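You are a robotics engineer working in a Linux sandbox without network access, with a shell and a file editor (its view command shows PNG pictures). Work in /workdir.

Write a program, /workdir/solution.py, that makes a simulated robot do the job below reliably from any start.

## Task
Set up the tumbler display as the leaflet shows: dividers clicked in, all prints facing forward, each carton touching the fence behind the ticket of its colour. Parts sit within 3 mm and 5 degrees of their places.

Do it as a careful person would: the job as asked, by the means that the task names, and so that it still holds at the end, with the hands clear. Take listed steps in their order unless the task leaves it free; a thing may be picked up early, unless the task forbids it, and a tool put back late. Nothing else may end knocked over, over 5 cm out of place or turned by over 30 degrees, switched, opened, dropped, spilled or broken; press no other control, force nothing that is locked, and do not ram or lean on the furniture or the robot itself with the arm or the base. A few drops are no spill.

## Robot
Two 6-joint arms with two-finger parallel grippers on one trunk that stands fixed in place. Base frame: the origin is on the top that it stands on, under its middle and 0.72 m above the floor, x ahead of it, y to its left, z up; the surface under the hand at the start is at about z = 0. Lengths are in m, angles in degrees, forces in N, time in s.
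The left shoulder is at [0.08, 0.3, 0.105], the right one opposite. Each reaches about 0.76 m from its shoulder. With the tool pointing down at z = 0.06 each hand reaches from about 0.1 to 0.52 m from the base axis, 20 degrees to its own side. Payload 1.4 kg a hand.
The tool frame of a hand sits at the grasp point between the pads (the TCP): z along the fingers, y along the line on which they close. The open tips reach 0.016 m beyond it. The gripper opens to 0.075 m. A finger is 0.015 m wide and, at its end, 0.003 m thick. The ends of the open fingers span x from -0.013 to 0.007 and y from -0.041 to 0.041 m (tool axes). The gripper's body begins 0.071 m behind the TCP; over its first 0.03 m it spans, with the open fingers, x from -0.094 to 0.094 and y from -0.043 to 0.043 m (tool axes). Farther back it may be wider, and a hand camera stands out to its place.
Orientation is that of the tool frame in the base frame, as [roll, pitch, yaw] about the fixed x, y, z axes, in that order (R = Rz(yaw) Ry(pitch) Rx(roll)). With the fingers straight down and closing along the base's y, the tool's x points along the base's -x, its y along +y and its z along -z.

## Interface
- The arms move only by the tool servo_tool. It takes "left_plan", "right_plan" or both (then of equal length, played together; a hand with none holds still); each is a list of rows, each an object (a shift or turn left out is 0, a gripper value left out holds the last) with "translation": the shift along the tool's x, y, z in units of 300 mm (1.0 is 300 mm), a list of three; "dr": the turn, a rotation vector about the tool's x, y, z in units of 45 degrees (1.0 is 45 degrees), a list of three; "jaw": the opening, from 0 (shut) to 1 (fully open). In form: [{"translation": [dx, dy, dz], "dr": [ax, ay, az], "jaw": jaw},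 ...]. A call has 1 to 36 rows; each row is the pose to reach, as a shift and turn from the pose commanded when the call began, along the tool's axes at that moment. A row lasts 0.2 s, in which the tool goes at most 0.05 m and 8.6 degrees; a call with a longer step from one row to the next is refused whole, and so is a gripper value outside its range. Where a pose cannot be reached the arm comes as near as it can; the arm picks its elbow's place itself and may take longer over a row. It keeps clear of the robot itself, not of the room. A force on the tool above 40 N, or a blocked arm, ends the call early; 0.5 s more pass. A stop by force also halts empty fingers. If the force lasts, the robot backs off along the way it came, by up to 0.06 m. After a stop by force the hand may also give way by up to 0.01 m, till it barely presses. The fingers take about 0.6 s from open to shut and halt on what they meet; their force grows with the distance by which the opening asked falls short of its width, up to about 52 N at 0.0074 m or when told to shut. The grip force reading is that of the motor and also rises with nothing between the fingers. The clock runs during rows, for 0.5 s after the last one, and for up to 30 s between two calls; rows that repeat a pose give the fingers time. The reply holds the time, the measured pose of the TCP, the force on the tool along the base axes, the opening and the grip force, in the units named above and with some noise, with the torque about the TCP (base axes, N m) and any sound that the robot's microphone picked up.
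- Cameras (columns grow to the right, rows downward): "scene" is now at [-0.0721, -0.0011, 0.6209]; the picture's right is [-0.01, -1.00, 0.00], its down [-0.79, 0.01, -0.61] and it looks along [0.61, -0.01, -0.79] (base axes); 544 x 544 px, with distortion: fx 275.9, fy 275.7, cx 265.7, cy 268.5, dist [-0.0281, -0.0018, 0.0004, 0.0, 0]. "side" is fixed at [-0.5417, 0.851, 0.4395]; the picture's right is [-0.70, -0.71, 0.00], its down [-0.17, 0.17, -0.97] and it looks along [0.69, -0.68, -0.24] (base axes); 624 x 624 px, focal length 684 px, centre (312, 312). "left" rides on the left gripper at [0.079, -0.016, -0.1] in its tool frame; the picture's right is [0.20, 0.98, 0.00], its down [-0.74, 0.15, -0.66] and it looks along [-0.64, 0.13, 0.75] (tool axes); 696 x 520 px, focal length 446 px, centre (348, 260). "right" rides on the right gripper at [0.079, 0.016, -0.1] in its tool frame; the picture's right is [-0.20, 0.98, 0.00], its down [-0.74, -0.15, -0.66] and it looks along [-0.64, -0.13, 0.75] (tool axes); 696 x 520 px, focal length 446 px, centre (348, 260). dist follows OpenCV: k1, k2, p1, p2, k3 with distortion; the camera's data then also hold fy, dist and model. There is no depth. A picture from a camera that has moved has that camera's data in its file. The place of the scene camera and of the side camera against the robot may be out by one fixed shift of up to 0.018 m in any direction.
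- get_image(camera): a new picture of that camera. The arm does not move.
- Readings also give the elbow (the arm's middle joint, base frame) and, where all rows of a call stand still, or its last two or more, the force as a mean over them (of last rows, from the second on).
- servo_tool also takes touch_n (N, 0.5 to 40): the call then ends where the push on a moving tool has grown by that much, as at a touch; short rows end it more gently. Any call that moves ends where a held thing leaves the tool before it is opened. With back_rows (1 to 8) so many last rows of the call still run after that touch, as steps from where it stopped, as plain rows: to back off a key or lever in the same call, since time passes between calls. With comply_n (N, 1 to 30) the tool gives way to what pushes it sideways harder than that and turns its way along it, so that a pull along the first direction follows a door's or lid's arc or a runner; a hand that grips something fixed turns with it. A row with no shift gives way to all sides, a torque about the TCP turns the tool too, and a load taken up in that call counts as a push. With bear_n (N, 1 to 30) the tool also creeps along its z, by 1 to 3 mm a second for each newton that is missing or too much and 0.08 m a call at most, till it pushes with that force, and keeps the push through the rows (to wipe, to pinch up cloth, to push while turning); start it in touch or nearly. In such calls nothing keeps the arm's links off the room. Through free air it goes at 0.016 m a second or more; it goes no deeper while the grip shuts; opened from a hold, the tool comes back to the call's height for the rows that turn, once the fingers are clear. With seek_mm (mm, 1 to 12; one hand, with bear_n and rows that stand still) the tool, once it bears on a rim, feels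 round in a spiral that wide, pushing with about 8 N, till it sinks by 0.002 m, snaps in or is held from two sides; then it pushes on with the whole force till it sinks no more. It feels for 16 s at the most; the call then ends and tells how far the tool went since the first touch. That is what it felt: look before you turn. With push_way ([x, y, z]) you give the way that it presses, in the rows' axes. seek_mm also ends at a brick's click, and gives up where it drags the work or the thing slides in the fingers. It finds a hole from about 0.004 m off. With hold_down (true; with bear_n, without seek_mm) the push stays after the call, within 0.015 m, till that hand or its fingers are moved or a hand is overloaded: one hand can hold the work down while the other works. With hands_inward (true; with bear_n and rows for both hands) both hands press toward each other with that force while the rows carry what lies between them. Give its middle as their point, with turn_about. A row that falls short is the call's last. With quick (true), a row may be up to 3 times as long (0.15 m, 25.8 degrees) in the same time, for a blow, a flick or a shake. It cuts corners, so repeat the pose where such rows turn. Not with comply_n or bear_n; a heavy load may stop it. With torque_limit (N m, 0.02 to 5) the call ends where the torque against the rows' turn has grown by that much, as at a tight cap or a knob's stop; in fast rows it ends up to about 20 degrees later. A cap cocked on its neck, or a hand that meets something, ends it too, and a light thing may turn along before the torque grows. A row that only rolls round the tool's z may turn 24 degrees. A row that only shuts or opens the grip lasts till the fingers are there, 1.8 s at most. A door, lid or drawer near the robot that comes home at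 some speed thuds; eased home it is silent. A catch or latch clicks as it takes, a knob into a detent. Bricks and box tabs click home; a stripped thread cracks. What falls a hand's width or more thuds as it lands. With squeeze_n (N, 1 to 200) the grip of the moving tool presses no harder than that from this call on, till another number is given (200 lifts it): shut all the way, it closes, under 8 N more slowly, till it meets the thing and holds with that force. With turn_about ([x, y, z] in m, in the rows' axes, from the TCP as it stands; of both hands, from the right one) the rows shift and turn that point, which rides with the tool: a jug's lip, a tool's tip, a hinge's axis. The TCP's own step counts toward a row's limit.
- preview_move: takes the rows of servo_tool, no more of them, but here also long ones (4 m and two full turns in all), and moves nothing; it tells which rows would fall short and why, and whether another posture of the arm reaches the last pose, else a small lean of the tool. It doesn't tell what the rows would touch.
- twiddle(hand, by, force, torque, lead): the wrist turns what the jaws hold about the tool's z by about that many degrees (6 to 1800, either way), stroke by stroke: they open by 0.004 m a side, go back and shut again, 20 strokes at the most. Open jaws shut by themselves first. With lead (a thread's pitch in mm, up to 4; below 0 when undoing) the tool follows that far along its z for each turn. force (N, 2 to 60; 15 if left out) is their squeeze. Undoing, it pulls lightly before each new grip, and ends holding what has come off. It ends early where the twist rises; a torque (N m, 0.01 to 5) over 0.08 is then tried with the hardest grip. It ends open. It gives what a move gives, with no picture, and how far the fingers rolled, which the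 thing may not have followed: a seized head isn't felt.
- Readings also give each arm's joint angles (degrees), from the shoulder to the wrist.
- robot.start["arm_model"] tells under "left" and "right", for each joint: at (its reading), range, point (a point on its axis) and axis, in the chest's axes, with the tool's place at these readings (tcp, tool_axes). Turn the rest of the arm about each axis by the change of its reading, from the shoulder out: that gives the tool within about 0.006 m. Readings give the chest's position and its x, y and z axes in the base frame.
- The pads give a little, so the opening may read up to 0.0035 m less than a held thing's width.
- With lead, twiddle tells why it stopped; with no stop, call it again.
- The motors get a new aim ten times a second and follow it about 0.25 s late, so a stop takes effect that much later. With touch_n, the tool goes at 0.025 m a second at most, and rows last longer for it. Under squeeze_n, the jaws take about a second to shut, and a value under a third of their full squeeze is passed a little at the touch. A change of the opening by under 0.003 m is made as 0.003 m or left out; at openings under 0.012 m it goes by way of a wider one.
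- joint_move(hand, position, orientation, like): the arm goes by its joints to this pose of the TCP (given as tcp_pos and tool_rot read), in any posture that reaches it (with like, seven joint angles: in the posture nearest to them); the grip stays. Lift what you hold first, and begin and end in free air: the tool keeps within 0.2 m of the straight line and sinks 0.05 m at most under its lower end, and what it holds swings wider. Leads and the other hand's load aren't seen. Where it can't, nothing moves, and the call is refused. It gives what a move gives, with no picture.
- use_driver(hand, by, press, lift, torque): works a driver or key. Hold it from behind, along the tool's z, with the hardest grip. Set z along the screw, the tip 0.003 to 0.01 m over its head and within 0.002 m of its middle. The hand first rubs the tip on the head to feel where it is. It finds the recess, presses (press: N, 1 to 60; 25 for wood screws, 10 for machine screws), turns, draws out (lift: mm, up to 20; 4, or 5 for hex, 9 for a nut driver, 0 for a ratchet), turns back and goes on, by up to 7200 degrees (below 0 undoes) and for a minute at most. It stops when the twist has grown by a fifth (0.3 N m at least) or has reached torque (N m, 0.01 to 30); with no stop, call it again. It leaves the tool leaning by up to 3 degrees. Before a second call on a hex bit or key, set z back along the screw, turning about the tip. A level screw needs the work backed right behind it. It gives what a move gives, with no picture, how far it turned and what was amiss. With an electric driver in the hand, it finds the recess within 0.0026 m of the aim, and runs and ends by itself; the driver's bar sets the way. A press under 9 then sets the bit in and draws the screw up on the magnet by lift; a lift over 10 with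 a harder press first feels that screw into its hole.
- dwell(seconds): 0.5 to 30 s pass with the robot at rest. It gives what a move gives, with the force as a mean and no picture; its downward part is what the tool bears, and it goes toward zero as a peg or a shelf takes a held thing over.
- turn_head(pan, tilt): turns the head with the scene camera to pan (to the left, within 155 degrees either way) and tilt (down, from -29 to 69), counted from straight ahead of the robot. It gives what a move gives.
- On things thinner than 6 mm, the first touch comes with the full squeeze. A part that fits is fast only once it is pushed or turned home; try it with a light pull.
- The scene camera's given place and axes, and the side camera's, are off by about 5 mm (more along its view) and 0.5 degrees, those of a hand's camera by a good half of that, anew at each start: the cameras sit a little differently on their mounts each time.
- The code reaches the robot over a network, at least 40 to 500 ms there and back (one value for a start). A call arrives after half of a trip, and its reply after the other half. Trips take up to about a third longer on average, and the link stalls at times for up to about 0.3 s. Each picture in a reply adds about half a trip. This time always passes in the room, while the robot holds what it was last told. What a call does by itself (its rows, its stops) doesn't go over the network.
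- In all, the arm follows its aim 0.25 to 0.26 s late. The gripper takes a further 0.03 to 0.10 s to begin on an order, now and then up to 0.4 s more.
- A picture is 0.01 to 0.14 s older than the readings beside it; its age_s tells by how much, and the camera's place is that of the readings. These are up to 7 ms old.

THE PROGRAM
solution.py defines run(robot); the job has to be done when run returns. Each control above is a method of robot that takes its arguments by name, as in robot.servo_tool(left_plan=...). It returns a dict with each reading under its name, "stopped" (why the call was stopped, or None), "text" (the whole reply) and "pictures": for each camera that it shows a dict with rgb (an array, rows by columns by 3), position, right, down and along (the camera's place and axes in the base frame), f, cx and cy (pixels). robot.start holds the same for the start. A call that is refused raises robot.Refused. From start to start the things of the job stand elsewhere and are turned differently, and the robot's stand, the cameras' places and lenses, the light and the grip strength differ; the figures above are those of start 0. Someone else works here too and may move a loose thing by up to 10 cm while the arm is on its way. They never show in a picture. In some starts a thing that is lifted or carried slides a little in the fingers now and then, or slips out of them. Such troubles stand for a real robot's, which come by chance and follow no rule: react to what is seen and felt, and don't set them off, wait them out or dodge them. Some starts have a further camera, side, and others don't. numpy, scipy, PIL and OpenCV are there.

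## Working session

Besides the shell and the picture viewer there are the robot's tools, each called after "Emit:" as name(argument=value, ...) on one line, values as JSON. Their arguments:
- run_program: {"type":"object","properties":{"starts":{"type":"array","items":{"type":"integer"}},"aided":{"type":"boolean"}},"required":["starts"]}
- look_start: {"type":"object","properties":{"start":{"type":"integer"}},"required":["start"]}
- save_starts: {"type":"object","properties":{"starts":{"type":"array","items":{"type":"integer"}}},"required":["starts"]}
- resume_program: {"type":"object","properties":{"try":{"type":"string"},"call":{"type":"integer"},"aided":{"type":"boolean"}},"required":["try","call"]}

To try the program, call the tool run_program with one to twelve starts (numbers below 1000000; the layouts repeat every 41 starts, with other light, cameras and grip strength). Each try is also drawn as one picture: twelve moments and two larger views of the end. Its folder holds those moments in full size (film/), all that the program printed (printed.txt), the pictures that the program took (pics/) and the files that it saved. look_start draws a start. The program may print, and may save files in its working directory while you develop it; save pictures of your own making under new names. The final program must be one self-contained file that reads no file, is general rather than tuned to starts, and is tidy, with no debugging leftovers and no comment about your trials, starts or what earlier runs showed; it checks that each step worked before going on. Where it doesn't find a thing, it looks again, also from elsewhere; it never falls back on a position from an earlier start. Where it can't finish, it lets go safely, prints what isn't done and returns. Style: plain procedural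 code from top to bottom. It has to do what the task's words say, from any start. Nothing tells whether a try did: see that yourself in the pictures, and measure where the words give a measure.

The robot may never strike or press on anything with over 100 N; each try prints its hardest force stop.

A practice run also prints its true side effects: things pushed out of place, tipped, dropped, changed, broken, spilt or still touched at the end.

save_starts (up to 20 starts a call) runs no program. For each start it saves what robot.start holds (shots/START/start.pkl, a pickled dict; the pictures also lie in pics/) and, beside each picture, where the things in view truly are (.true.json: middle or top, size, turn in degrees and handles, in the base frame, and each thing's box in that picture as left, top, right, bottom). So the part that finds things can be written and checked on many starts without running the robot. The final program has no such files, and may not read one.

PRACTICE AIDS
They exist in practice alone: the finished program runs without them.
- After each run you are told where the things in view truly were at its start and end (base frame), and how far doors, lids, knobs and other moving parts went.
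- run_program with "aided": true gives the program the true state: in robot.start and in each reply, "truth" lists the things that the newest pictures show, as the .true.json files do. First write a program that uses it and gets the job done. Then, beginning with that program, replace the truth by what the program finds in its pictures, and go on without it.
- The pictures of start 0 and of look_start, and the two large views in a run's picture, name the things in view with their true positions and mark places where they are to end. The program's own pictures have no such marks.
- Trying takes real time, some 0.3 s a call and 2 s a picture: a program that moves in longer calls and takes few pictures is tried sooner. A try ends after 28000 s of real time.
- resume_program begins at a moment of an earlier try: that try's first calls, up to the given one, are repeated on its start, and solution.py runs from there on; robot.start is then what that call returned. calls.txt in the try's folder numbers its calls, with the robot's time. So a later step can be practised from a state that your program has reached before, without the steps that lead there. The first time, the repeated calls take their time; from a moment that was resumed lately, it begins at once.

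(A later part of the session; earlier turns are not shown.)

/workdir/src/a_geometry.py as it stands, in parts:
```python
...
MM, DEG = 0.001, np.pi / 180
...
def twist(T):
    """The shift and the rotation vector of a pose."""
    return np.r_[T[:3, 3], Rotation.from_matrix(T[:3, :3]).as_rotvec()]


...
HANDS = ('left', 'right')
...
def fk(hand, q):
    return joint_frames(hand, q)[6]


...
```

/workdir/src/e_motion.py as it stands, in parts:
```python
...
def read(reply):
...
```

```bash
cd /workdir; sed -n '1135,1348p' runs/055_start3009/out.txt | grep -v "^    v" | cut -c1-280
```

```text
REVIEW fence []
  ticket ticket 1 pink [0.0 0.9 0.0] [0.95 0.00 -0.95 0.00]
  ticket ticket 2 yellow [1.7 0.0 0.0] [1.77 0.00 -1.77 0.00]
  ticket ticket 3 blue [0.0 0.0 0.9] [0.88 0.00 -0.88 0.00]
  deck ease [0.09 0.00 0.00] 0.18559753363027232
   candidate [249.7 -100.3 0.0 | 0.0 0.0 -29.2] [0.90 0.90 -0.08 3.00]
   candidate [249.7 -140.3 0.0 | 0.0 0.0 -39.2] [0.90 0.90 -0.09 2.00]
DRAG left header [0.0 0.0 160.0 | -170.4 0.0 57.9] 8 of 18 [229.7 -120.3 -0.0 | 0.0 0.0 140.8] [249.7 -140.3 0.0 | 0.0 0.0 -39.2]
    standoff [9 44] [61 5 45] [32 80] [16 13]
    travel left 0 gap [51 55 52 48 44] [44.5] [-74 29 42 72 -21 -29] [0] room [44]
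    offlook misses the deck
    offlook deck [2.2 0.7 -0.2] base [-13.2 -4.7 1.2] bias [-0.4 0.1 -1.6 -3.0 -1.6 -0.9]
    travel left 3 gap [44 35 25 15 9] [9.1] [-82 27 55 69 -25 -37] [0] room [9]
  gripped 0.0032 [0.3 0.7 1.7 | 0.2 0.2 0.1]
  MOVED ('little tumbler carton', 2) [65.7 -24.0 1.0] -> [65.1 -21.4 0.0] v 319
  drag 1 [5.0 -2.2 -0.0 | 0.0 -0.0 15.9] lag [17.8 3.1 -13.6 | 10.9 -0.0 14.3] grip [3.9 1.8 -2.0 | 4.6 -1.7 3.1] 0.0046 [-2.7 -8.3  6.2]
  MOVED ('little tumbler carton', -2) [-66.5 -24.3 1.0] -> [-66.5 -21.8 0.0] v 321
  drag 2 [19.0 -12.2 -0.0 | 0.0 -0.0 14.3] lag [27.3 3.9 -20.8 | 20.5 -0.0 26.8] grip [5.2 -0.0 -1.4 | 5.6 -0.5 7.7] 0.0064 [-4.8 -3.1  5.3]
  MOVED ('little tumbler carton', 0) [3.9 -23.9 1.0] -> [2.5 -21.5 0.0] v 323
  drag 2 [15.2 -24.6 -0.0 | 0.0 -0.0 6.9] lag [11.7 -26.2 -9.0 | 21.2 -0.0 27.8] grip [3.6 -5.9 -1.3 | 5.3 0.9 9.6] 0.0068 [-1.2  0.8  6.3]
  drag 2 [14.1 -23.7 -0.0 | 0.0 -0.0 5.2] lag [6.5 -61.3 -5.0 | 20.5 -0.0 26.9] grip [1.1 -8.9 -1.7 | 4.9 2.0 10.7] 0.0075 [1.9 6.5 4.9]
  MOVED ('lane divider', -3) [-99.3 6.4 1.0] -> [-98.7 9.2 0.0] v 327
  drag 2 [-9.8 16.1 0.0 | 0.0 -0.0 -17.6] lag [4.4 -82.0 -3.4 | 22.3 -0.0 29.3] grip [-4.7 -12.5 0.5 | 1.1 2.9 4.0] 0.0037 [2.8 7.9 7.7]
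  drag 4 [-14.5 31.7 0.0 | 0.0 0.0 2.3] lag [-3.0 -12.4 2.3 | 9.8 -0.0 12.8] grip [0.4 -2.9 0.7 | 5.3 1.2 5.4] 0.0049 [-1.  -2.   3.7]
  drag 4 [-8.9 22.0 -0.0 | 0.0 0.0 -4.7] lag [9.0 16.4 -6.8 | 11.0 -0.0 14.4] grip [2.3 2.2 1.3 | 5.1 1.3 3.2] 0.0046 [-7.4  1.5  0.6]
  drag 5 [-4.9 5.9 -0.0 | 0.0 0.0 -3.8] lag [10.4 25.5 -7.9 | 9.7 -0.0 12.7] grip [2.0 4.1 -0.8 | 4.5 1.5 1.3] 0.0043 [-6.5  0.3  3.7]
  drag 7 [-0.0 7.4 -0.0 | 0.0 0.0 7.0] lag [17.0 33.9 -12.9 | 13.0 -0.0 17.1] grip [7.5 7.3 -4.2 | 7.1 2.4 4.3] 0.0043 [-10.7   5.1  -0.5]
DRAG right header [37.5 0.0 160.0 | 0.0 165.0 0.0] 10 of 10 [265.4 -114.7 -0.0 | 0.0 0.0 65.0] [249.7 -140.3 0.0 | 0.0 0.0 -39.2]
    travel left 3 gap [7 128 127 111 52] [7.1] [25 -30 72 48 0 0] [0] room [7]
    travel right 3 gap [51 86 98 92 17] [16.5] [58 2 78 84 -2 -7] [0] room [17]
  gripped 0.0032 [1.1 0.7 -1.2 | 0.1 -0.0 -0.2]
  drag 1 [15.3 -5.9 -0.0 | 0.0 0.0 24.2] lag [-11.9 -6.1 3.2 | 4.9 -0.0 18.3] grip [-2.7 -3.0 0.4 | 3.1 1.5 7.6] 0.0057 [ 0.8 -0.3  7.2]
  MOVED ('little tumbler carton', 2) [65.1 -21.4 0.0] -> [66.6 -18.6 0.0] v 343
  drag 1 [5.2 1.8 -0.0 | 0.0 0.0 12.0] lag [-21.2 -16.3 5.6 | 9.8 -0.0 36.6] grip [-5.5 -2.8 0.9 | 2.7 2.1 8.9] 0.0067 [-2.1 -1.8  5. ]
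  MOVED ('little tumbler carton', -2) [-66.5 -21.8 0.0] -> [-63.5 -22.7 0.0] v 345
  drag 2 [2.2 -2.9 -0.0 | 0.0 0.0 4.2] lag [-27.3 -36.9 7.3 | 11.8 -0.0 43.9] grip [-5.6 -1.6 1.6 | 3.5 1.9 9.9] 0.0076 [-3.7 -0.9  1.9]
  drag 4 [-13.1 -2.3 -0.0 | 0.0 0.0 3.8] lag [-43.2 -40.8 11.5 | 12.0 -0.1 45.0] grip [-8.2 -0.6 2.9 | 3.9 2.3 9.3] 0.0072 [-5.8 -2.5  0.7]
  MOVED ('little tumbler carton', 2) [66.6 -18.6 0.0] -> [66.8 -14.2 0.0] v 349
  drag 5 [-9.4 -1.4 -0.0 | 0.0 0.0 0.1] lag [-47.8 -23.7 12.8 | 10.0 -0.0 37.3] grip [-10.1 0.2 2.8 | 4.1 2.7 9.0] 0.007 [-4.2 -1.   2. ]
  MOVED ('little tumbler carton', 2) [66.8 -14.2 0.0] -> [67.1 -11.8 0.0] v 351
  drag 7 [-0.7 -8.2 -0.0 | 0.0 0.0 -0.8] lag [-55.4 -31.0 14.8 | 11.1 -0.0 41.4] grip [-9.2 0.3 2.1 | 3.7 2.3 8.2] 0.0065 [0.4 0.9 3.8]
DRAG left header [-37.5 0.0 160.0 | 0.0 142.5 0.0] 2 of 2 [266.3 -127.9 -0.0 | 0.0 0.0 -20.0] [249.7 -140.3 0.0 | 0.0 0.0 -39.2]
    travel right 3 gap [19 94 96 96 52] [18.9] [-25 -30 72 48 0 0] [0] room [19]
    standoff [11 42] [13 -8 40] [147 148] [18 8]
    travel left 0 gap [51 125 129 125 42] [41.6] [-69 14 62 77 -27 -43] [0] room [42]
    offlook misses the deck
    offlook deck [-2.1 3.5 -1.8] base [-8.7 2.5 -2.3] bias [-0.4 -0.1 -1.8 -3.7 -0.7 -1.2]
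    travel left 3 gap [41 57 59 49 11] [10.6] [-71 10 76 69 -28 -45] [0] room [11]
  gripped 0.0032 [1.5 -0.2 1.8 | -0.2 0.1 0.1]
  drag 1 [4.4 20.2 -0.0 | -0.0 0.0 19.4] lag [-9.9 -7.5 7.4 | 10.4 -0.2 13.7] grip [-1.0 10.2 1.0 | 5.0 1.7 6.7] 0.0057 [-7.   1.4  8.7]
  MOVED ('little tumbler carton', 0) [2.5 -21.5 0.0] -> [1.6 -18.7 0.0] v 361
  drag 1 [8.5 26.0 -0.0 | -0.0 0.0 8.8] lag [-18.7 -19.1 14.0 | 21.1 -0.3 27.8] grip [-1.0 5.0 -0.8 | 5.4 2.6 8.8] 0.0068 [-5.6  5.1  9.4]
  drag 1 [10.0 25.4 -0.0 | -0.0 0.0 6.3] lag [-3.6 -46.2 2.1 | 19.5 -0.3 25.7] grip [1.0 1.0 -1.3 | 4.8 2.6 10.5] 0.0075 [-2.5 12.3  3.6]
  drag 1 [27.5 0.9 -0.0 | -0.0 0.0 -7.1] lag [5.4 -65.1 -4.9 | 21.4 -0.3 28.2] grip [5.4 -1.4 -3.4 | 1.5 -1.8 6.3] 0.0046 [10.7  3.9  3.7]
  MOVED ('front fence', 0) [0.2 -52.6 0.0] -> [0.0 -52.3 4.0] v 367
  drag 1 [22.9 -0.1 -0.0 | -0.0 0.0 -5.6] lag [42.3 -64.6 -32.9 | 9.5 -0.2 12.5] grip [5.5 -6.6 -9.8 | -1.7 -5.8 5.1] 0.0036 [14.   1.3  0.8]
  MOVED ('little tumbler carton', 2) [67.1 -11.8 0.0] -> [65.9 -8.8 0.0] v 369
  drag 1 [1.3 -14.6 -0.0 | -0.0 0.0 4.0] lag [55.3 -70.3 -42.9 | 7.4 -0.1 9.7] grip [6.4 2.8 -3.2 | 2.7 -4.1 7.2] 0.0051 [ 9.5 -0.5 -2. ]
  drag 1 [1.3 -14.7 -0.0 | -0.0 0.0 4.0] lag [28.7 -16.3 -22.0 | 14.7 -0.2 19.3] grip [6.2 9.4 -3.0 | 4.8 -4.3 7.2] 0.0057 [ 4.9 -6.   0.1]
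  MOVED ('front fence', 0) [0.0 -52.3 4.0] -> [-0.1 -51.7 0.0] v 373
  drag 1 [-5.6 -7.1 -0.0 | -0.0 0.0 -2.0] lag [26.2 1.6 -19.9 | 16.8 -0.3 22.1] grip [6.8 13.0 -4.8 | 3.3 -4.1 7.7] 0.0057 [ 1.5 -2.8 -2.8]
  deck ease [0.56 0.56 0.06] 0.7143758847183536
PLAN ticket 2 -66 0.7209563633485288 right [0.0 0.0 36.2 | -0.0 -172.5 -0.0]
    travel left 3 gap [5 126 123 93 52] [5.5] [25 -30 72 48 0 0] [0] room [5]
    standoff [21 41] [-4 -5 23] [12 15] [14 8]
    travel right 3 gap [61 97 96 56 24] [24.0] [-69 -22 131 79 -3 21] [9] room [40]
    offlook ticket rack [-1.5 -2.9 -3.6] base [-1.1 -2.0 -0.2] bias [-0.5 -0.0 -1.0 -1.2 -0.9 -0.0]
    travel right 3 gap [24 34 40 40 19] [18.7] [-67 -22 135 74 -3 23] [10] room [19]
  stopped: None ["right hand out of reach, approached as far as the arm can: row 3 (row 3: the arm would meet the robot's body; short by 0.004 m and 0.0 degrees)"]
RAISE 2 the hand met something on its way to the ticket 2 @ set_up persist do_step fetch take close_on call 991
Trouble: the hand met something on its way to the ticket 2
    travel right 3 gap [24 56 96 96 58] [24.0] [-25 -30 72 48 0 0] [6] room [31]
  ticket ticket 1 pink [0.0 0.9 0.0] [1.15 0.00 -1.15 0.00]
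  ticket ticket 2 yellow [1.7 0.0 0.0] [1.97 0.00 -1.97 0.00]
  ticket ticket 3 blue [0.0 0.0 0.9] [1.08 0.00 -1.08 0.00]
  deck ease [0.59 0.59 0.20] 0.8395889670571819
PLAN ticket 2 -66 0.7362175466263353 right [0.0 0.0 37.0 | 0.0 180.0 0.0]
    standoff [23 40] [6 -15 21] [6 25] [14 11]
    travel right 3 gap [51 96 96 58 26] [26.4] [-63 -26 131 75 0 27] [0] room [39]
    offlook ticket rack [-0.5 -1.1 -1.1] base [-2.8 1.9 -1.6] bias [-0.6 -0.4 -0.9 -2.0 -0.8 0.0]
    travel right 3 gap [37 49 52 44 19] [19.4] [-63 -29 137 72 -0 27] [11] room [19]
  stopped: None ["right hand out of reach, approached as far as the arm can: row 3 (row 3: the arm would meet the robot's body; short by 0.003 m and 0.0 degrees)"]
RAISE 3 the hand met something on its way to the ticket 2 @ set_up persist do_step fetch take close_on call 1004
Trouble: the hand met something on its way to the ticket 2
    travel right 3 gap [24 65 96 97 65] [24.0] [-25 -30 72 48 0 0] [13] room [27]
  ticket ticket 1 pink [0.0 0.9 0.0] [1.35 0.00 -1.35 0.00]
  ticket ticket 2 yellow [1.7 0.0 0.0] [2.17 0.00 -2.17 0.00]
  ticket ticket 3 blue [0.0 0.0 0.9] [1.28 0.00 -1.28 0.00]
  deck ease [0.59 0.59 0.24] 0.8606439303484515
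PLAN ticket 2 -66 0.7080105835270765 right [6.0 0.0 37.0 | 0.0 180.0 0.0]
    standoff [23 41] [-4 -1 22] [14 16] [14 9]
    travel right 3 gap [54 97 96 60 24] [24.0] [-65 -28 132 77 0 25] [5] room [40]
    offlook ticket rack [-0.2 0.1 -0.5] base [-3.0 2.8 -1.2] bias [-0.5 -0.4 -0.9 -2.3 -0.9 -0.0]
    travel right 3 gap [24 49 55 36 19] [19.4] [-64 -28 136 71 -0 26] [9] room [19]
  stopped: None ["right hand out of reach, approached as far as the arm can: row 2 (row 2: the arm would meet the robot's body; short by 0.005 m and 0.0 degrees)"]
RAISE 4 the hand met something on its way to the ticket 2 @ set_up persist do_step fetch take close_on call 1015
Trouble: the hand met something on its way to the ticket 2
    travel right 3 gap [24 58 95 96 60] [24.0] [-25 -30 72 48 0 0] [9] room [33]
  ticket ticket 1 pink [0.0 0.9 0.0] [1.55 0.00 -1.55 0.00]
  ticket ticket 2 yellow [1.7 0.0 0.0] [2.37 0.00 -2.37 0.00]
  ticket ticket 3 blue [0.0 0.0 0.9] [1.48 0.00 -1.48 0.00]
  deck ease [0.56 0.56 0.22] 0.8491376766904185
PLAN ticket 2 -66 0.6712320735353196 right [6.0 0.0 36.2 | -0.0 -172.5 -0.0]
```

```bash
cd /workdir; ls runs/055_start3009 | head -30; ls runs/055_start3009/film
```

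```text
calls.txt
film
film.png
log.pkl
out.txt
pics
printed.txt
solution.py
trouble1.pkl
trouble10.pkl
trouble11.pkl
trouble2.pkl
trouble3.pkl
trouble4.pkl
trouble5.pkl
trouble6.pkl
trouble7.pkl
trouble8.pkl
trouble9.pkl
v001.jpg
v002.jpg
v003.jpg
v004.jpg
v005.jpg
v006.jpg
v007.jpg
v008.jpg
v009.jpg
v010.jpg
v011.jpg
00_0s.png
01_1527s.png
02_2212s.png
03_2338s.png
04_2408s.png
05_2444s.png
06_2450s.png
07_2462s.png
08_2470s.png
09_2477s.png
10_2499s.png
11_2580s.png
```

```bash
cd /workdir; cat src/a_geometry.py | sed -n 1,200p
```

```text
"""Sets up the tumbler display as its leaflet shows: header, dividers, fence, cartons, tickets.

All things are found by fitting their edges to the cameras' pictures. The deck is slid to where the arms can work
on it; each part is then taken from its rack, felt into its slot or lane, and looked at once it is in.
"""
import re
from contextlib import suppress
from functools import partial

import cv2
import numpy as np
from numpy.linalg import inv, norm
from scipy.ndimage import grey_erosion
from scipy.optimize import linear_sum_assignment
from scipy.spatial.transform import Rotation

MM, DEG = 0.001, np.pi / 180
RANDOM = np.random.default_rng(1)

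# ---------------------------------------------------------------- poses


def turn(axis, angle):
    """The pose (or poses) turned about the x, y or z axis."""
    angle = np.asarray(angle, float)
    T = np.zeros(angle.shape + (4, 4))
    i, j = (axis + 1) % 3, (axis + 2) % 3
    T[..., axis, axis] = T[..., 3, 3] = 1
    T[..., i, i] = T[..., j, j] = np.cos(angle)
    T[..., j, i] = np.sin(angle)
    T[..., i, j] = -np.sin(angle)
    return T


def shift(x=0.0, y=0.0, z=0.0):
    p = np.stack(np.broadcast_arrays(x, y, z), -1)
    T = np.zeros(p.shape[:-1] + (4, 4)) + np.eye(4)
    T[..., :3, 3] = p
    return T


def place(x, y, yaw, z=0.0):
    return shift(x, y, z) @ turn(2, yaw)


def pose(R, p):
    T = np.eye(4)
    T[:3, :3], T[:3, 3] = Rotation.from_matrix(R).as_matrix(), p
    return T


def nudge(v):
    """The pose for a shift v[:3] and a rotation vector v[3:]."""
    T = shift(*v[:3])
    T[:3, :3] = Rotation.from_rotvec(v[3:]).as_matrix()
    return T


def twist(T):
    """The shift and the rotation vector of a pose."""
    return np.r_[T[:3, 3], Rotation.from_matrix(T[:3, :3]).as_rotvec()]


def carry(T, points):
    return points @ np.swapaxes(T[..., :3, :3], -1, -2) + T[..., None, :3, 3]


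def yaw_of(T):
    return np.arctan2(T[..., 1, 0], T[..., 0, 0])


def wrap(angle):
    return (angle + np.pi) % (2 * np.pi) - np.pi


# ---------------------------------------------------------------- the arms

HANDS = ('left', 'right')
SIDE = {'left': -1, 'right': 1}
# Where each arm is mounted, and that place shifted by the part of the tool's error that the joints don't explain.
MOUNT = {'left': np.array([0.06, 0.3, 0.105]), 'right': np.array([0.06, -0.3, 0.105])}
BASE = dict(MOUNT)
SHOULDER, UPPER, FORE, WRIST, BEND = 0.02, 0.264, 0.25224, 0.0745, 0.24005
TOOL = np.array([0.044, 0.0, 0.1657])
LOW = np.array([-148, -88, 22, -88, -80, -118]) * DEG
HIGH = np.array([148, 118, 175, 88, 80, 118]) * DEG
OPENING = 0.075


def joint_frames(hand, q):
    """The frame after each of the six joints, and then the tool."""
    q = np.moveaxis(np.asarray(q, float), -1, 0)
    frames = [shift(*BASE[hand]) @ turn(2, q[0])]
    frames.append(frames[-1] @ shift(SHOULDER) @ turn(1, q[1]))
    frames.append(frames[-1] @ shift(z=UPPER) @ turn(1, q[2] - BEND))
    frames.append(frames[-1] @ shift(z=FORE) @ turn(1, q[3] + BEND))
    frames.append(frames[-1] @ shift(z=WRIST) @ turn(0, q[4]))
    frames.append(frames[-1] @ turn(2, q[5]))
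    return frames + [frames[-1] @ shift(*TOOL)]


def fk(hand, q):
    return joint_frames(hand, q)[6]


def ik(hand, T):
    """Joint angles for tool poses. A pose out of reach gives an elbow beyond its limit."""
    R = T[..., :3, :3]
    w = T[..., :3, 3] - R @ TOOL - BASE[hand]
    pan = np.arctan2(w[..., 1], w[..., 0])
    M = turn(2, -pan)[..., :3, :3] @ R
    pitch = np.arctan2(M[..., 0, 2], M[..., 2, 2]) % (2 * np.pi)
    r = np.hypot(w[..., 0], w[..., 1]) - SHOULDER - WRIST * np.sin(pitch)
    z = w[..., 2] - WRIST * np.cos(pitch)
    elbow = np.arccos(np.clip((r * r + z * z - UPPER ** 2 - FORE ** 2) / (2 * UPPER * FORE), -1, 1))
    lift = np.arctan2(r, z) - np.arctan2(FORE * np.sin(elbow), UPPER + FORE * np.cos(elbow))
    return np.stack([pan, lift, elbow + BEND, pitch - lift - elbow - BEND,
                     -np.arcsin(np.clip(M[..., 1, 2], -1, 1)), np.arctan2(M[..., 1, 0], M[..., 1, 1])], -1)


def jacobian(hand, q):
    """Shift and turn of the tool, along the base axes, for a turn of each joint."""
    frames = joint_frames(hand, q)
    axes = np.stack([F[..., :3, k] for F, k in zip(frames, (2, 1, 1, 1, 0, 2))], -2)
    levers = frames[6][..., None, :3, 3] - np.stack([F[..., :3, 3] for F in frames[:6]], -2)
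    return np.swapaxes(np.concatenate([np.cross(axes, levers), axes], -1), -1, -2)


def read_angles(hand, T, q):
    """The motors' angles next to q with which the robot reads the tool pose T."""
    T, weight = shift(*BASE[hand] - MOUNT[hand]) @ T, np.repeat([1, 0.1], 3)
    for _ in range(2):
        now = fk(hand, q)
        miss = np.r_[T[:3, 3] - now[:3, 3], twist(T @ inv(now))[3:]] * weight
        J = jacobian(hand, q) * weight[:, None]
        q = q + np.linalg.solve(J.T @ J + 1e-5 * np.eye(6), J.T @ miss)
    return q


def slack(q):
    """Degrees that are left to the nearest joint limit."""
    return np.minimum(q - LOW, HIGH - q).min(-1) / DEG


def camera_mount(hand):
    s = SIDE[hand]
    R = [[-0.2029 * s, -0.7386, -0.6429], [0.9792, -0.153 * s, -0.1332 * s], [0, -0.6565, 0.7543]]
    return pose(R, (0.0787, 0.01625 * s, -0.1))


# Balls (x, y, z, radius in mm) that cover the links, by the frame that they ride in.
LINK_BALLS = {1: [(0, 0, 70, 48), (0, 0, 130, 48), (0, 0, 190, 48), (0, 0, 264, 62)],
              2: [(-40, 0, 50, 50), (-32, 0, 105, 40), (-22, 0, 155, 40), (-11, 0, 205, 40), (0, 0, 252, 48)],
              3: [(-50, 0, 74, 38), (-72, 0, 74, 36), (-45, 0, 30, 30)]}
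FINGER_BALLS = [(1, 0, 11, 5), (1, 1, 0, 6), (-8, 1, 0, 5), (0, 2, -15, 8), (-16, 2, -15, 8), (-27, 1, -16, 5),
                (-3, 6, -32, 11), (-27, 6, -32, 11), (-40, 2, -31, 6),
                (-6, 11, -52, 14), (-30, 11, -52, 14), (-48, 11, -55, 14)]
FINGERS = 2 * len(FINGER_BALLS)


def hand_balls(hand, width):
    s = SIDE[hand]
    balls = [(x, k * (y + width / 2 / MM), z, r) for x, y, z, r in FINGER_BALLS for k in (-1, 1)]
    balls += [(x, y, -81, 21) for x in (-11, -44, -77) for y in (-28, 0, 28)]
    balls += [(-85, y, -80, 12) for y in (-35, -12, 12, 35)] + [(-44, 0, z, 32) for z in (-115, -145, -175, -195)]
    balls += [(88, 18 * s, -113, 21), (58, 14 * s, -117, 12), (34, 10 * s, -119, 12), (8, 6 * s, -120, 12)]
    return np.array(balls) * MM


def arm_balls(hand, q, at_tool):
    """Centres and radii of the balls of a whole arm, with the given ones at its tool."""
    frames = joint_frames(hand, q)
    parts = [(frames[k], np.array(b) * MM) for k, b in LINK_BALLS.items()] + [(frames[6], at_tool)]
    return np.concatenate([carry(T, b[:, :3]) for T, b in parts], -2), np.concatenate([b[:, 3] for _, b in parts])


def box(T, size, at=(0, 0, 0)):
    """A box of a size in mm that stands on the point `at` (mm) of the frame T."""
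    half = np.array(size) * MM / 2
    return inv(T @ shift(*np.array(at) * MM) @ shift(z=half[2])), half


def gap(centres, radii, boxes):
    """The least distance between each set of balls and the boxes."""
    points = np.ascontiguousarray(centres.reshape(-1, 3).T, np.float32)
    least = np.ones(points.shape[1], np.float32)
    for to_box, half in boxes:
        to_box = to_box.astype(np.float32)
        d = np.abs(to_box[:3, :3] @ points + to_box[:3, 3:]) - half[:, None].astype(np.float32)
        out = np.maximum(d, 0)
        least = np.minimum(least, np.sqrt((out * out).sum(0)) + np.minimum(d.max(0), 0))
    return (least.reshape(centres.shape[:-1]) - radii).min(-1)
```

```bash
cd /workdir; cat src/d_belief.py; cat dev/bias.py; ls dev | tr '\n' ' '
```

```text
# ---------------------------------------------------------------- what is known of the room
# A Kalman filter holds the errors of the arms and the poses of the cameras and the things.
# Each thing rides on another ('on'): on the table (None), a rack, the deck or a hand.

THINGS = {}
ARMS = {}
WORLD = {'robot': None, 'errors': np.zeros((0, 0)), 'unknown': [], 'stuck': []}
JOINT_ERRORS = np.array([0.8, 0.7, 1.2, 1.6, 1.4, 2.6]) * DEG
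JOINT_DRIFT = np.array([0.2, 0.2, 0.25, 0.35, 0.35, 0.35]) * DEG
# Usual doubts, in mm along and degrees about the three axes.
TOOL_DRIFT = (3.5, 3.5, 3.5, 0, 0, 0)
IN_HAND = (1.0, 0.3, 1.0, 0.3, 1.0, 0.3)
SLID = (8, 0.3, 10, 0.5, 7, 0.5)
SWUNG = (12, 0.3, 12, 0.5, 25, 0.5)
ON_TABLE = (2, 2, 0, 0, 0, 1.5)
IN_SLOT = (0.5, 0.5, 0.5, 2.5, 0.5, 0.3)
# Mass (kg) and its middle for the links, by the frame that they ride in; how far each joint bends for a N m.
MASSES = {1: (1.5, (0, 0, 0.13)), 2: (1.0, (-0.02, 0, 0.13)), 3: (0.45, (-0.04, 0, 0.04)), 5: (0.9, (0, 0, 0.05))}
FLEX = np.array([0.05, 0.06, 0.2, 0.3, 0.5, 0.5]) * DEG


def new_slot():
    WORLD['errors'] = np.pad(WORLD['errors'], (0, 6))
    return slice(len(WORLD['errors']) - 6, len(WORLD['errors']))


def doubt(name, sizes):
    """Adds to the uncertainty of a thing: mm along and degrees about its own axes; on the table, the base frame's."""
    thing = THINGS[name]
    A = np.kron(np.eye(2), thing['at'][:3, :3].T) if thing['on'] is None else np.eye(6)
    WORLD['errors'][thing['slot'], thing['slot']] += A @ np.diag((np.array(sizes) * np.repeat([MM, DEG], 3)) ** 2) @ A.T


def set_thing(name, on, at, sizes, **more):
    """Puts a thing at a pose on another, with this uncertainty."""
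    if name not in THINGS:
        THINGS[name] = {'slot': new_slot(), 'shape': None, 'kind': None}
    THINGS[name].update(on=on, at=at, **more)
    WORLD['errors'][THINGS[name]['slot']] = WORLD['errors'][:, THINGS[name]['slot']] = 0
    doubt(name, sizes)


def displace(name, v, sizes):
    """Allows for a thing having been moved by about v, along and about its own axes."""
    THINGS[name]['at'] = THINGS[name]['at'] @ nudge(v)
    doubt(name, sizes)


def sag(hand, q):
    """How far the joints bend, unseen by their motors, under the arm's weight."""
    frames, J = joint_frames(hand, q), jacobian(hand, q)
    torque = np.zeros(np.shape(q))
    for k, (mass, middle) in MASSES.items():
        lever = carry(frames[k], np.array([middle])) - frames[6][..., None, :3, 3]
        rise = J[..., 2, :] + J[..., 3, :] * lever[..., 1] - J[..., 4, :] * lever[..., 0]
        torque -= 9.81 * mass * rise * (np.arange(6) <= k)
    return FLEX * torque


def true_angles(hand):
    return ARMS[hand]['q'] + ARMS[hand]['bias'] + sag(hand, ARMS[hand]['q'])


def motor_angles(hand, q):
    return q - ARMS[hand]['bias'] - sag(hand, q)


def pose_of(name):
    if name is None:
        return np.eye(4)
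    if name in HANDS:
        return fk(name, true_angles(name))
    return pose_of(THINGS[name]['on']) @ THINGS[name]['at']


def outward(T):
    """Turns small shifts and turns in the frame T into those of the outer frame."""
    R = T[:3, :3]
    return np.block([[R, np.cross(T[:3, 3], R.T).T], [np.zeros((3, 3)), R]])


def errors_of(name):
    """How each error in the filter shifts and turns a thing, in the base frame."""
    if name is None:
        return np.zeros((6, len(WORLD['errors'])))
    if name in HANDS:
        A = errors_of(name + ' base')
        A[:, ARMS[name]['slot']] = outward(shift(*pose_of(name)[:3, 3])) @ jacobian(name, true_angles(name))
        return A
    A = errors_of(THINGS[name]['on'])
    A[:, THINGS[name]['slot']] = outward(pose_of(name))
    return A


def boxes_of(names):
    return [box(pose_of(name), *part) for name in names if THINGS[name]['shape']
            for part in THINGS[name]['shape']['blocks']]


def riders_of(name):
    return [part for part, thing in THINGS.items() if thing['on'] == name and thing['kind']]


def slid(name, sizes):
    """Allows for a held part having moved between the pads, by mm and degrees along the tool's axes."""
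    A, slot = outward(inv(THINGS[name]['at'])), THINGS[name]['slot']
    WORLD['errors'][slot, slot] += A @ np.diag((np.array(sizes) * np.repeat([MM, DEG], 3)) ** 2) @ A.T


def locate(view, name, widely=True):
    """Looks for a thing in a view, near where it should be, and learns from it. Tells whether it is there.
    A held part counts as having slid if it fits clearly better that way."""
    camera, here = view['camera'], pose_of(name)
    T = inv(pose_of(camera)) @ here
    A = outward(inv(here)) @ (errors_of(name) - errors_of(camera))
    boxes = [(to_box @ here, half) for to_box, half in boxes_of(THINGS)]
    model = joined([(THINGS[name]['shape'], np.eye(4))]
                   + [(THINGS[part]['shape'], THINGS[part]['at']) for part in riders_of(name) if name != 'deck'])
    fits = []
    for sliding in (False, True):
        P = WORLD['errors'].copy()
        spread = np.linalg.cholesky(A @ P @ A.T + np.diag(np.repeat([0.05 * MM, 0.03 * DEG], 3) ** 2))
        if widely:
            z, info, share, seen = fit(view, model, T, spread, boxes)
        else:
            z, info, share, seen = refine(view, model, T, spread, np.zeros(6), boxes)
        score = share - (0.003 + 0.35 / (seen + 8)) * z @ z - sliding * (0.04 + 7 / (seen + 1))
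        fits.append((score, P, spread, z, info, share, seen))
        if sliding or THINGS[name]['on'] not in HANDS or not THINGS[name]['kind'] or fits[0][0] > 0.88:
            break
        slid(name, SLID)
    _, P, spread, z, info, share, seen = max(fits, key=lambda f: f[0])
    found = (share - 0.45) * seen ** 0.5 >= 1.6 and seen >= 18 and z @ z < 40
    WORLD['errors'] = fits[0][1]
    DEV.located(view, name + '~' * (P is not fits[0][1]), model, T, T @ nudge(spread @ z), boxes, share, seen, z, found)  #D
    if found:
        gain = P @ A.T @ inv(spread).T
        for _ in range(2):
            left = twist(inv(T) @ (T @ nudge(spread @ z))) - twist(inv(T) @ inv(pose_of(camera)) @ pose_of(name))
            change = gain @ np.linalg.solve(spread, left)
            for thing in THINGS.values():
                thing['at'] = thing['at'] @ nudge(change[thing['slot']])
            for hand, arm in ARMS.items():
                arm['bias'], BASE[hand] = arm['bias'] + change[arm['slot']], pose_of(hand + ' base')[:3, 3]
        WORLD['errors'] = P - gain @ (np.eye(6) - inv(info)) @ gain.T
    return found


def take_view(eye):
    """A picture from the scene camera or from a hand's. An arm's errors drift as it moves."""
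    view = make_view(WORLD['robot'].get_image(camera=eye)['pictures'][eye])
    view['camera'], view['bare'] = eye + ' camera', view['free'].copy()
    if eye in HANDS:
        ARMS[eye]['q'] = read_angles(eye, view['T'] @ inv(camera_mount(eye)), ARMS[eye]['q'])
        mask_fingers(view, THINGS[view['camera']]['at'], ARMS[eye]['width'])
    else:
        THINGS['head']['at'] = view['T']
    for hand, arm in ARMS.items():
        moved = norm(arm['q'] - arm['seen']) / DEG
        share = 0.15 * (moved > 0.2) + min(1, moved / 30)
        WORLD['errors'][arm['slot'], arm['slot']] += np.diag(JOINT_DRIFT ** 2) * share
        doubt(hand + ' base', np.multiply(TOOL_DRIFT, min(1, moved / 30) * share ** 0.5))
        arm['seen'] = arm['q']
        if hand != eye:
            centres, radii = arm_balls(hand, true_angles(hand), hand_balls(hand, arm['width']))
            mask_balls(view, carry(inv(pose_of(view['camera'])), centres), radii)
    return view
import pickle, numpy as np, glob, sys, os
np.set_printoptions(precision=1, suppress=True, linewidth=220)
for d in sorted(sum([glob.glob(f'/workdir/runs/{r}*') for r in sys.argv[1:]],[])):
    if not os.path.exists(d+'/log.pkl'): continue
    L=pickle.load(open(d+'/log.pkl','rb'))
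    if len(L)<300: continue
    out=[]
    for hand,s in (('left',-1),('right',1)):
        P=np.array([-25*s,-30,72,48,0,0])
        B=np.array([P-np.degrees(x[2][-1]) for x in L if x[0]=='move' and x[1]==hand and np.abs(P-np.degrees(x[2][-1])).max()<16])
        lo=min(np.degrees(x[3][2]) for x in L if x[0]=='move' and x[1]==hand)
        out.append(f'{hand[0]} max {np.abs(B).max(0)} minelbow {lo:.0f}')
    print(os.path.basename(d).ljust(16), ' | '.join(out))
F NOTES.md S all3.sh an1.py an10.py an11.py an12.py an13.py an14.py an15.py an16.py an2.py an20.py an21.py an22.py an3.py an30.py an4.py an40.py an41.py an42.py an43.py an44.py an45.py an46.py an47.py an48.py an49.py an5.py an50.py an51.py an52.py an53.py an54.py an55.py an56.py an57.py an58.py an59.py an6.py an60.py an7.py an70.py an8.py an9.py bias.py br.py build.py chk.py cx.py dbg.py e1.py e2.py e20.py e3.py e4.py e5.py ed.py endchk.py ev.sh ex1.py ex2.py ex3.py ex4.py ex5.py ex6.py ex7.py ex8.py ex9.py exp1.py exp1m.py exp2.py exp3.py exp4.py exp5.py exp6.py exp7.py explib.py f1.py f2.py fits.pkl fl.sh fr.py fs.py g1.py g2.py g3.py kin.py kin0.py lean_stat.py lg.py lim.pkl ln.py load.py mont.py mv.py mv2.py names.py p1.py p2.py p3.py p4.py p5.py plot.py pr.sh pv.py q1.py replay.py res.py rp.py sm.sh study.py study2.py t1.py t10.py t11.py t12.py t2.py t3.py t4.py t5.py t6.py t7.py t8.py t9.py tk.py top.py views0.pkl wall.py wrap.py 
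```

```bash
cd /workdir/dev; sed -n 1,80p dbg.py; cat build.py
```

```text
import os,pickle,time
class DEV:
    n=0; last=None; im=None; log=[]; out='.'; quiet=False; truth=None
    def draw(im,view,model,T,boxes,col,scale=1):
        k,uv,n=in_sight(view,model,T,boxes)
        for u in uv: cv2.circle(im,tuple((((u+.5)*scale-.5)*16).astype(int)),12,col,-1,cv2.LINE_AA,4)
    def image(view,scale=1):
        im=np.clip(view['rgb'][...,::-1],0,255).astype('u1').copy()
        return cv2.resize(im,None,fx=scale,fy=scale,interpolation=cv2.INTER_CUBIC)
    def located(view,name,m,T0,T1,boxes,share,seen,z,found):
        if view['rgb'] is not DEV.last: DEV.last=view['rgb']; DEV.n+=1; DEV.im=DEV.image(view); DEV.row=0
        if not found: DEV.draw(DEV.im,view,m,T0,boxes,(255,0,255))
        DEV.draw(DEV.im,view,m,T1,boxes,(0,255,0) if found else (0,0,255)); DEV.row+=1
        cv2.putText(DEV.im,f'{DEV.n} {name} {share:.2f} {seen} z{norm(z):.1f}',(4,len(DEV.im)-16*DEV.row+10),0,.5,(0,255,255),1,cv2.LINE_AA)
        cv2.imwrite(f'{DEV.out}/v{DEV.n:03d}.jpg',DEV.im)
        v=twist(inv(T0)@T1)
        if not DEV.quiet: print(f'    v{DEV.n} {view["camera"][:5]} {name} {"ok" if found else "MISS"} {share:.2f}/{seen} z={norm(z):.1f}',f(v))
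def f(v):
    v=np.asarray(v)
    if v.shape==(4,4): v=twist(v)
    return '['+' '.join('%.1f'%x for x in v[:3]/MM)+(' | '+' '.join('%.1f'%x for x in v[3:]/DEG) if len(v)>3 else '')+']'
def g(v,k=1): return '['+' '.join('%.*f'%(k,x) for x in np.ravel(v))+']'
def _sent(hand,part,opening,options,reply):
    DEV.log.append(('move',hand,np.vstack([ARMS[hand]['aim'],part]),ARMS[hand]['q'],opening,options,{k:v for k,v in reply.items() if k!='truth'}))
    if reply.get('truth'): DEV.truth=reply['truth']
DEV.sent=_sent
DEV.say=lambda *a:print(*a,flush=True)
def _true(x):
    return place(*x['centre'][:2],x['yaw']*DEG+(np.pi/2 if 'divider' in x['name'] else 0),x['centre'][2])
def _check(name):
    tr=WORLD['robot'].truth if hasattr(WORLD['robot'],'truth') else None
    if not tr: return
    D=[x for x in tr if 'deck' in x['name']]; k=THINGS[name]['kind']; c=pose_of(name)@shift(z=SIZE[k][2]/2e3)
    X=[x for x in tr if k in x['name']]
    if not D or not X: return
    x=min(X,key=lambda x:norm(x['centre']-c[:3,3])); D=place(*D[0]['centre'][:2],D[0]['yaw']*DEG)
    print('  TRUE',name,'in deck',f((inv(D)@_true(x))[:3,3]),'believed',f((inv(pose_of('deck'))@c)[:3,3]),'tilt',x['tilt'],'yaw',round(np.degrees(yaw_of(inv(D)@_true(x)))),x['foot_top_z'])
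DEV.check=_check
def _end():
    tr=WORLD['robot'].get_image(camera='scene').get('truth') or []
    D=[place(*x['centre'][:2],x['yaw']*DEG) for x in tr if 'deck' in x['name']]
    for x in tr if D else []: print('END',x['name'],f((inv(D[0])@_true(x))[:3,3]),'tilt',x['tilt'],'yaw',round(np.degrees(yaw_of(inv(D[0])@_true(x)))))
DEV.end=_end
DEV.trail=[]; DEV.placed={}
def _felt(way,start,held):
    k=int(np.abs(way).argmax()); t=np.array(DEV.trail); DEV.trail=[]
    print('  feel',g(way,0),'from',f(start),'to',f(t[-1,:3]*MM),'held' if held else 'free',len(t))
    print('    trail',' '.join('%.1f%s/%.1f'%(r[k],'' if k==2 else ',%.1f'%r[2],r[3]) for r in t))
DEV.felt=_felt
def _moved(tr):
    D=[place(*x['centre'][:2],x['yaw']*DEG) for x in tr if 'deck' in x['name']]
    for x in tr if D else []:
        p=(inv(D[0])@_true(x))[:3,3]/MM; z=[v for k,v in (('carton',81),('ticket',26),('fence',25),('divider',36)) if k in x['name']]
        if z and abs(p[0])<110 and abs(p[1])<86 and abs(p[2]-z[0])<2:
            key=(x['name'],round(p[0]/33)); v=np.r_[p[:2],x['tilt']]; old=DEV.placed.get(key)
            if old is None or (np.abs(v-old)>(2.4,2.2,2.5)).any():
                if old is not None: print('  MOVED',key,g(old),'->',g(v),'v',DEV.n)
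                DEV.placed[key]=v
class Spy:
    def __init__(s,r): s.r=r; s.truth=r.start.get('truth'); s.start=r.start; s.Refused=r.Refused
    def __getattr__(s,k):
        def call(**kw):
            r=getattr(s.r,k)(**kw)
            DEV.pics+=k=='get_image'
            if k=='get_image' and r.get('truth'): s.truth=r['truth']; _moved(s.truth)
            return r
        return call
def setup_truth(robot):
    begin(robot if isinstance(robot,Spy) else Spy(robot))
    add_truth(robot.start['truth'])
def add_truth(tr):
    O={}
    for x in tr: O.setdefault(x['name'],[]).append(place(*x['centre'][:2],x['yaw']*DEG))
    def add(n,k,on,T,s):
        if n not in THINGS: set_thing(n,on,T,s,kind=k,shape=SHAPES[k])
    F=(4,4,.1,.02,.02,1)
    if 'display deck' in O: add('deck','deck',None,O['display deck'][0],F)
    if 'header board' in O:
        H=O['header board'][0]; add('header rack','header rack',None,H,F); add('header','header','header rack',shift(z=.005),IN_SLOT); add('fence','fence','header rack',shift(0,-.046,.005),IN_SLOT)
        add('divider rack','divider rack',None,H@place(.03,-.174,np.pi/2),F)
import glob,sys,re
src=''.join(open(n).read()+'\n' for n in sorted(glob.glob('/workdir/src/[a-z]_*.py')))
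args=sys.argv[1:]
if args==['final']:
    src=''.join(l for l in src.splitlines(True) if not l.rstrip().endswith('#D'))
    src=re.sub(r'\n+(# -----)',r'\n\n\n\1',src); src=re.sub(r'\n{2,}(def |class )',r'\n\n\n\1',src).rstrip()+'\n'
else:
    src+='\nrun2=run\n'+open('/workdir/dev/dbg.py').read()+''.join(open(a).read() for a in args)
open('/workdir/solution.py','w').write(src)
compile(src,'solution.py','exec')
```

```bash
cd /workdir/dev; cat > lag.py <<'E'
import pickle, numpy as np, glob, sys, os
np.set_printoptions(precision=2, suppress=True, linewidth=220)
exec(open('/workdir/src/a_geometry.py').read())
for d in sorted(sum([glob.glob(f'/workdir/runs/{r}*') for r in sys.argv[1:]],[])):
    if not os.path.exists(d+'/log.pkl'): continue
    L=[x for x in pickle.load(open(d+'/log.pkl','rb')) if x[0]=='move']
    for hand in HANDS:
        M=[x for x in L if x[1]==hand]
        out=[]
        for a,b in zip(M,M[1:]):
            aims=a[2]
            if np.abs(aims[-1]-aims[0]).max()<15*DEG or a[6]['stopped'] or 'out of reach' in a[6]['text']: continue
            lag=b[3]-aims[-1]
            v=twist(inv(fk(hand,aims[-1]))@fk(hand,b[3]))
            out.append((a[6]['time'],norm(v[:3])/MM,norm(v[3:])/DEG,np.abs(lag).max()/DEG, a[6][hand+'_gripper_width']))
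        o=np.array(out)
        print(os.path.basename(d),hand,len(o),'mm',np.percentile(o[:,1],[10,50,75,90,97,100]),'deg',np.percentile(o[:,2],[10,50,75,90,97,100]))
        if len(sys.argv)==2 and '_' in sys.argv[1]: print(' '.join('%d:%.0f/%.1f'%tuple(x[:3]) for x in o))
E
python3 lag.py 054 055; python3 lag.py 055_start3005
```

```text
054_start3005 left 102 mm [ 2.06  4.22  5.11 13.82 28.58 57.66] deg [ 0.29  0.59  0.85  2.37 10.57 18.12]
054_start3005 right 57 mm [ 1.66  3.31  5.26  8.73 10.48 13.99] deg [0.24 0.49 0.78 0.97 1.65 2.17]
054_start3007 left 50 mm [1.75 3.06 3.94 4.77 5.31 7.55] deg [0.3  0.47 0.59 0.69 0.77 1.36]
054_start3007 right 118 mm [ 1.78  3.81  5.36  9.92 30.58 57.24] deg [ 0.47  0.8   1.04  2.57 11.41 18.89]
054_start3008 left 44 mm [3.   4.12 5.07 5.61 6.51 7.44] deg [0.32 0.54 0.63 0.8  0.85 0.89]
054_start3008 right 98 mm [1.34 2.43 3.32 4.31 5.31 5.61] deg [0.25 0.55 0.63 0.85 0.94 1.16]
055_start285 left 35 mm [1.27 2.83 3.7  4.37 5.81 6.8 ] deg [0.25 0.46 0.59 0.99 1.12 1.58]
055_start285 right 84 mm [ 1.36  2.49  3.6   5.77 26.63 33.32] deg [ 0.33  0.63  0.86  1.5  12.34 15.66]
055_start3005 left 96 mm [ 2.91  7.32  8.72  9.73 13.75 43.9 ] deg [ 0.56  1.15  1.41  1.77  2.76 11.13]
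055_start3005 right 78 mm [ 1.93  4.99  6.69  8.44 12.03 14.09] deg [0.29 0.57 0.79 2.55 2.7  2.96]
055_start3009 left 127 mm [ 1.27  2.97  4.11  9.28 33.36 45.07] deg [ 0.28  0.52  0.73  2.25 12.66 17.22]
055_start3009 right 106 mm [ 1.36  2.55  3.27  5.34 22.37 32.49] deg [ 0.32  0.57  0.79  1.19 10.88 17.58]
055_start3005 left 96 mm [ 2.91  7.32  8.72  9.73 13.75 43.9 ] deg [ 0.56  1.15  1.41  1.77  2.76 11.13]
4:1/0.2 32:5/0.7 36:1/0.4 50:2/0.7 55:3/0.3 100:2/0.7 105:2/0.8 110:1/0.8 115:3/0.6 138:1/0.4 142:5/1.1 156:1/0.4 160:5/0.8 197:3/0.4 201:6/1.0 225:3/0.5 230:5/1.0 256:8/0.7 260:8/1.6 273:8/0.7 278:7/1.4 317:9/1.2 321:6/1.2 336:10/1.0 338:8/1.1 342:5/1.3 372:9/1.3 397:5/0.3 438:17/2.2 468:7/1.3 481:8/1.1 501:4/1.2 512:9/1.0 532:6/1.3 543:8/1.1 563:9/1.3 575:7/1.2 595:8/1.5 606:9/1.0 626:7/1.5 637:10/1.4 673:2/0.6 765:6/3.9 785:44/11.0 809:8/1.0 859:7/0.9 869:27/11.1 895:13/2.5 906:8/1.1 942:5/1.5 970:9/1.0 1044:7/0.9 1064:8/1.2 1168:8/1.4 1176:8/0.8 1194:9/0.9 1336:8/0.9 1345:7/1.4 1362:9/0.8 1544:4/1.3 1551:11/1.2 1699:9/0.8 1709:9/1.4 1725:9/1.4 1796:8/0.7 1806:5/1.4 1826:8/1.2 1954:7/1.0 1971:10/1.9 2023:6/0.6 2042:8/1.8 2046:10/1.0 2155:5/1.5 2161:8/1.5 2267:5/1.5 2273:10/1.4 2389:4/1.4 2395:8/0.5 2474:3/1.9 2484:6/1.0 2504:10/1.0 2510:7/1.6 2518:7/1.0 2533:9/1.0 2649:7/1.8 2655:9/1.7 2776:5/1.6 2782:8/1.1 2902:6/1.7 2907:7/1.3 3007:10/0.8 3022:5/1.2 3030:7/1.3 3048:10/1.9 3163:6/1.2 3286:5/1.6
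055_start3005 right 78 mm [ 1.93  4.99  6.69  8.44 12.03 14.09] deg [0.29 0.57 0.79 2.55 2.7  2.96]
9:2/0.9 40:3/0.6 45:2/0.5 60:3/0.7 65:2/0.8 70:1/0.3 75:2/0.7 80:0/0.6 86:2/0.3 91:1/0.8 96:1/0.5 121:7/0.0 147:7/1.0 152:5/0.4 165:6/0.6 171:8/0.8 176:5/0.8 182:5/0.3 187:4/1.0 193:7/0.6 205:8/0.9 209:8/0.5 213:6/0.8 220:7/0.8 239:12/2.7 264:8/2.5 268:12/2.7 282:8/3.0 288:12/2.7 294:8/2.7 300:14/2.7 305:14/2.6 312:5/0.3 326:2/0.7 332:3/0.4 348:1/0.7 351:3/0.4 354:5/0.6 358:2/0.5 366:4/0.2 815:4/0.3 844:4/2.6 855:5/0.2 947:3/0.2 963:8/1.4 1051:10/1.1 1058:9/1.4 1166:3/0.3 1203:5/0.7 1331:5/0.5 1371:4/0.3 1536:2/0.4 1560:6/0.4 1694:4/0.2 1733:5/0.7 1790:6/0.5 1833:4/0.4 1957:5/0.5 1966:5/0.7 2051:6/0.5 2148:5/0.5 2169:7/0.6 2260:5/0.5 2281:5/0.3 2382:6/0.7 2401:3/0.5 2471:4/0.4 2542:5/0.5 2642:7/0.2 2664:5/0.2 2769:6/0.5 2792:7/0.3 2895:6/0.8 2912:6/0.4 3018:4/0.6 3057:5/0.6 3154:6/1.0 3170:4/0.5
```

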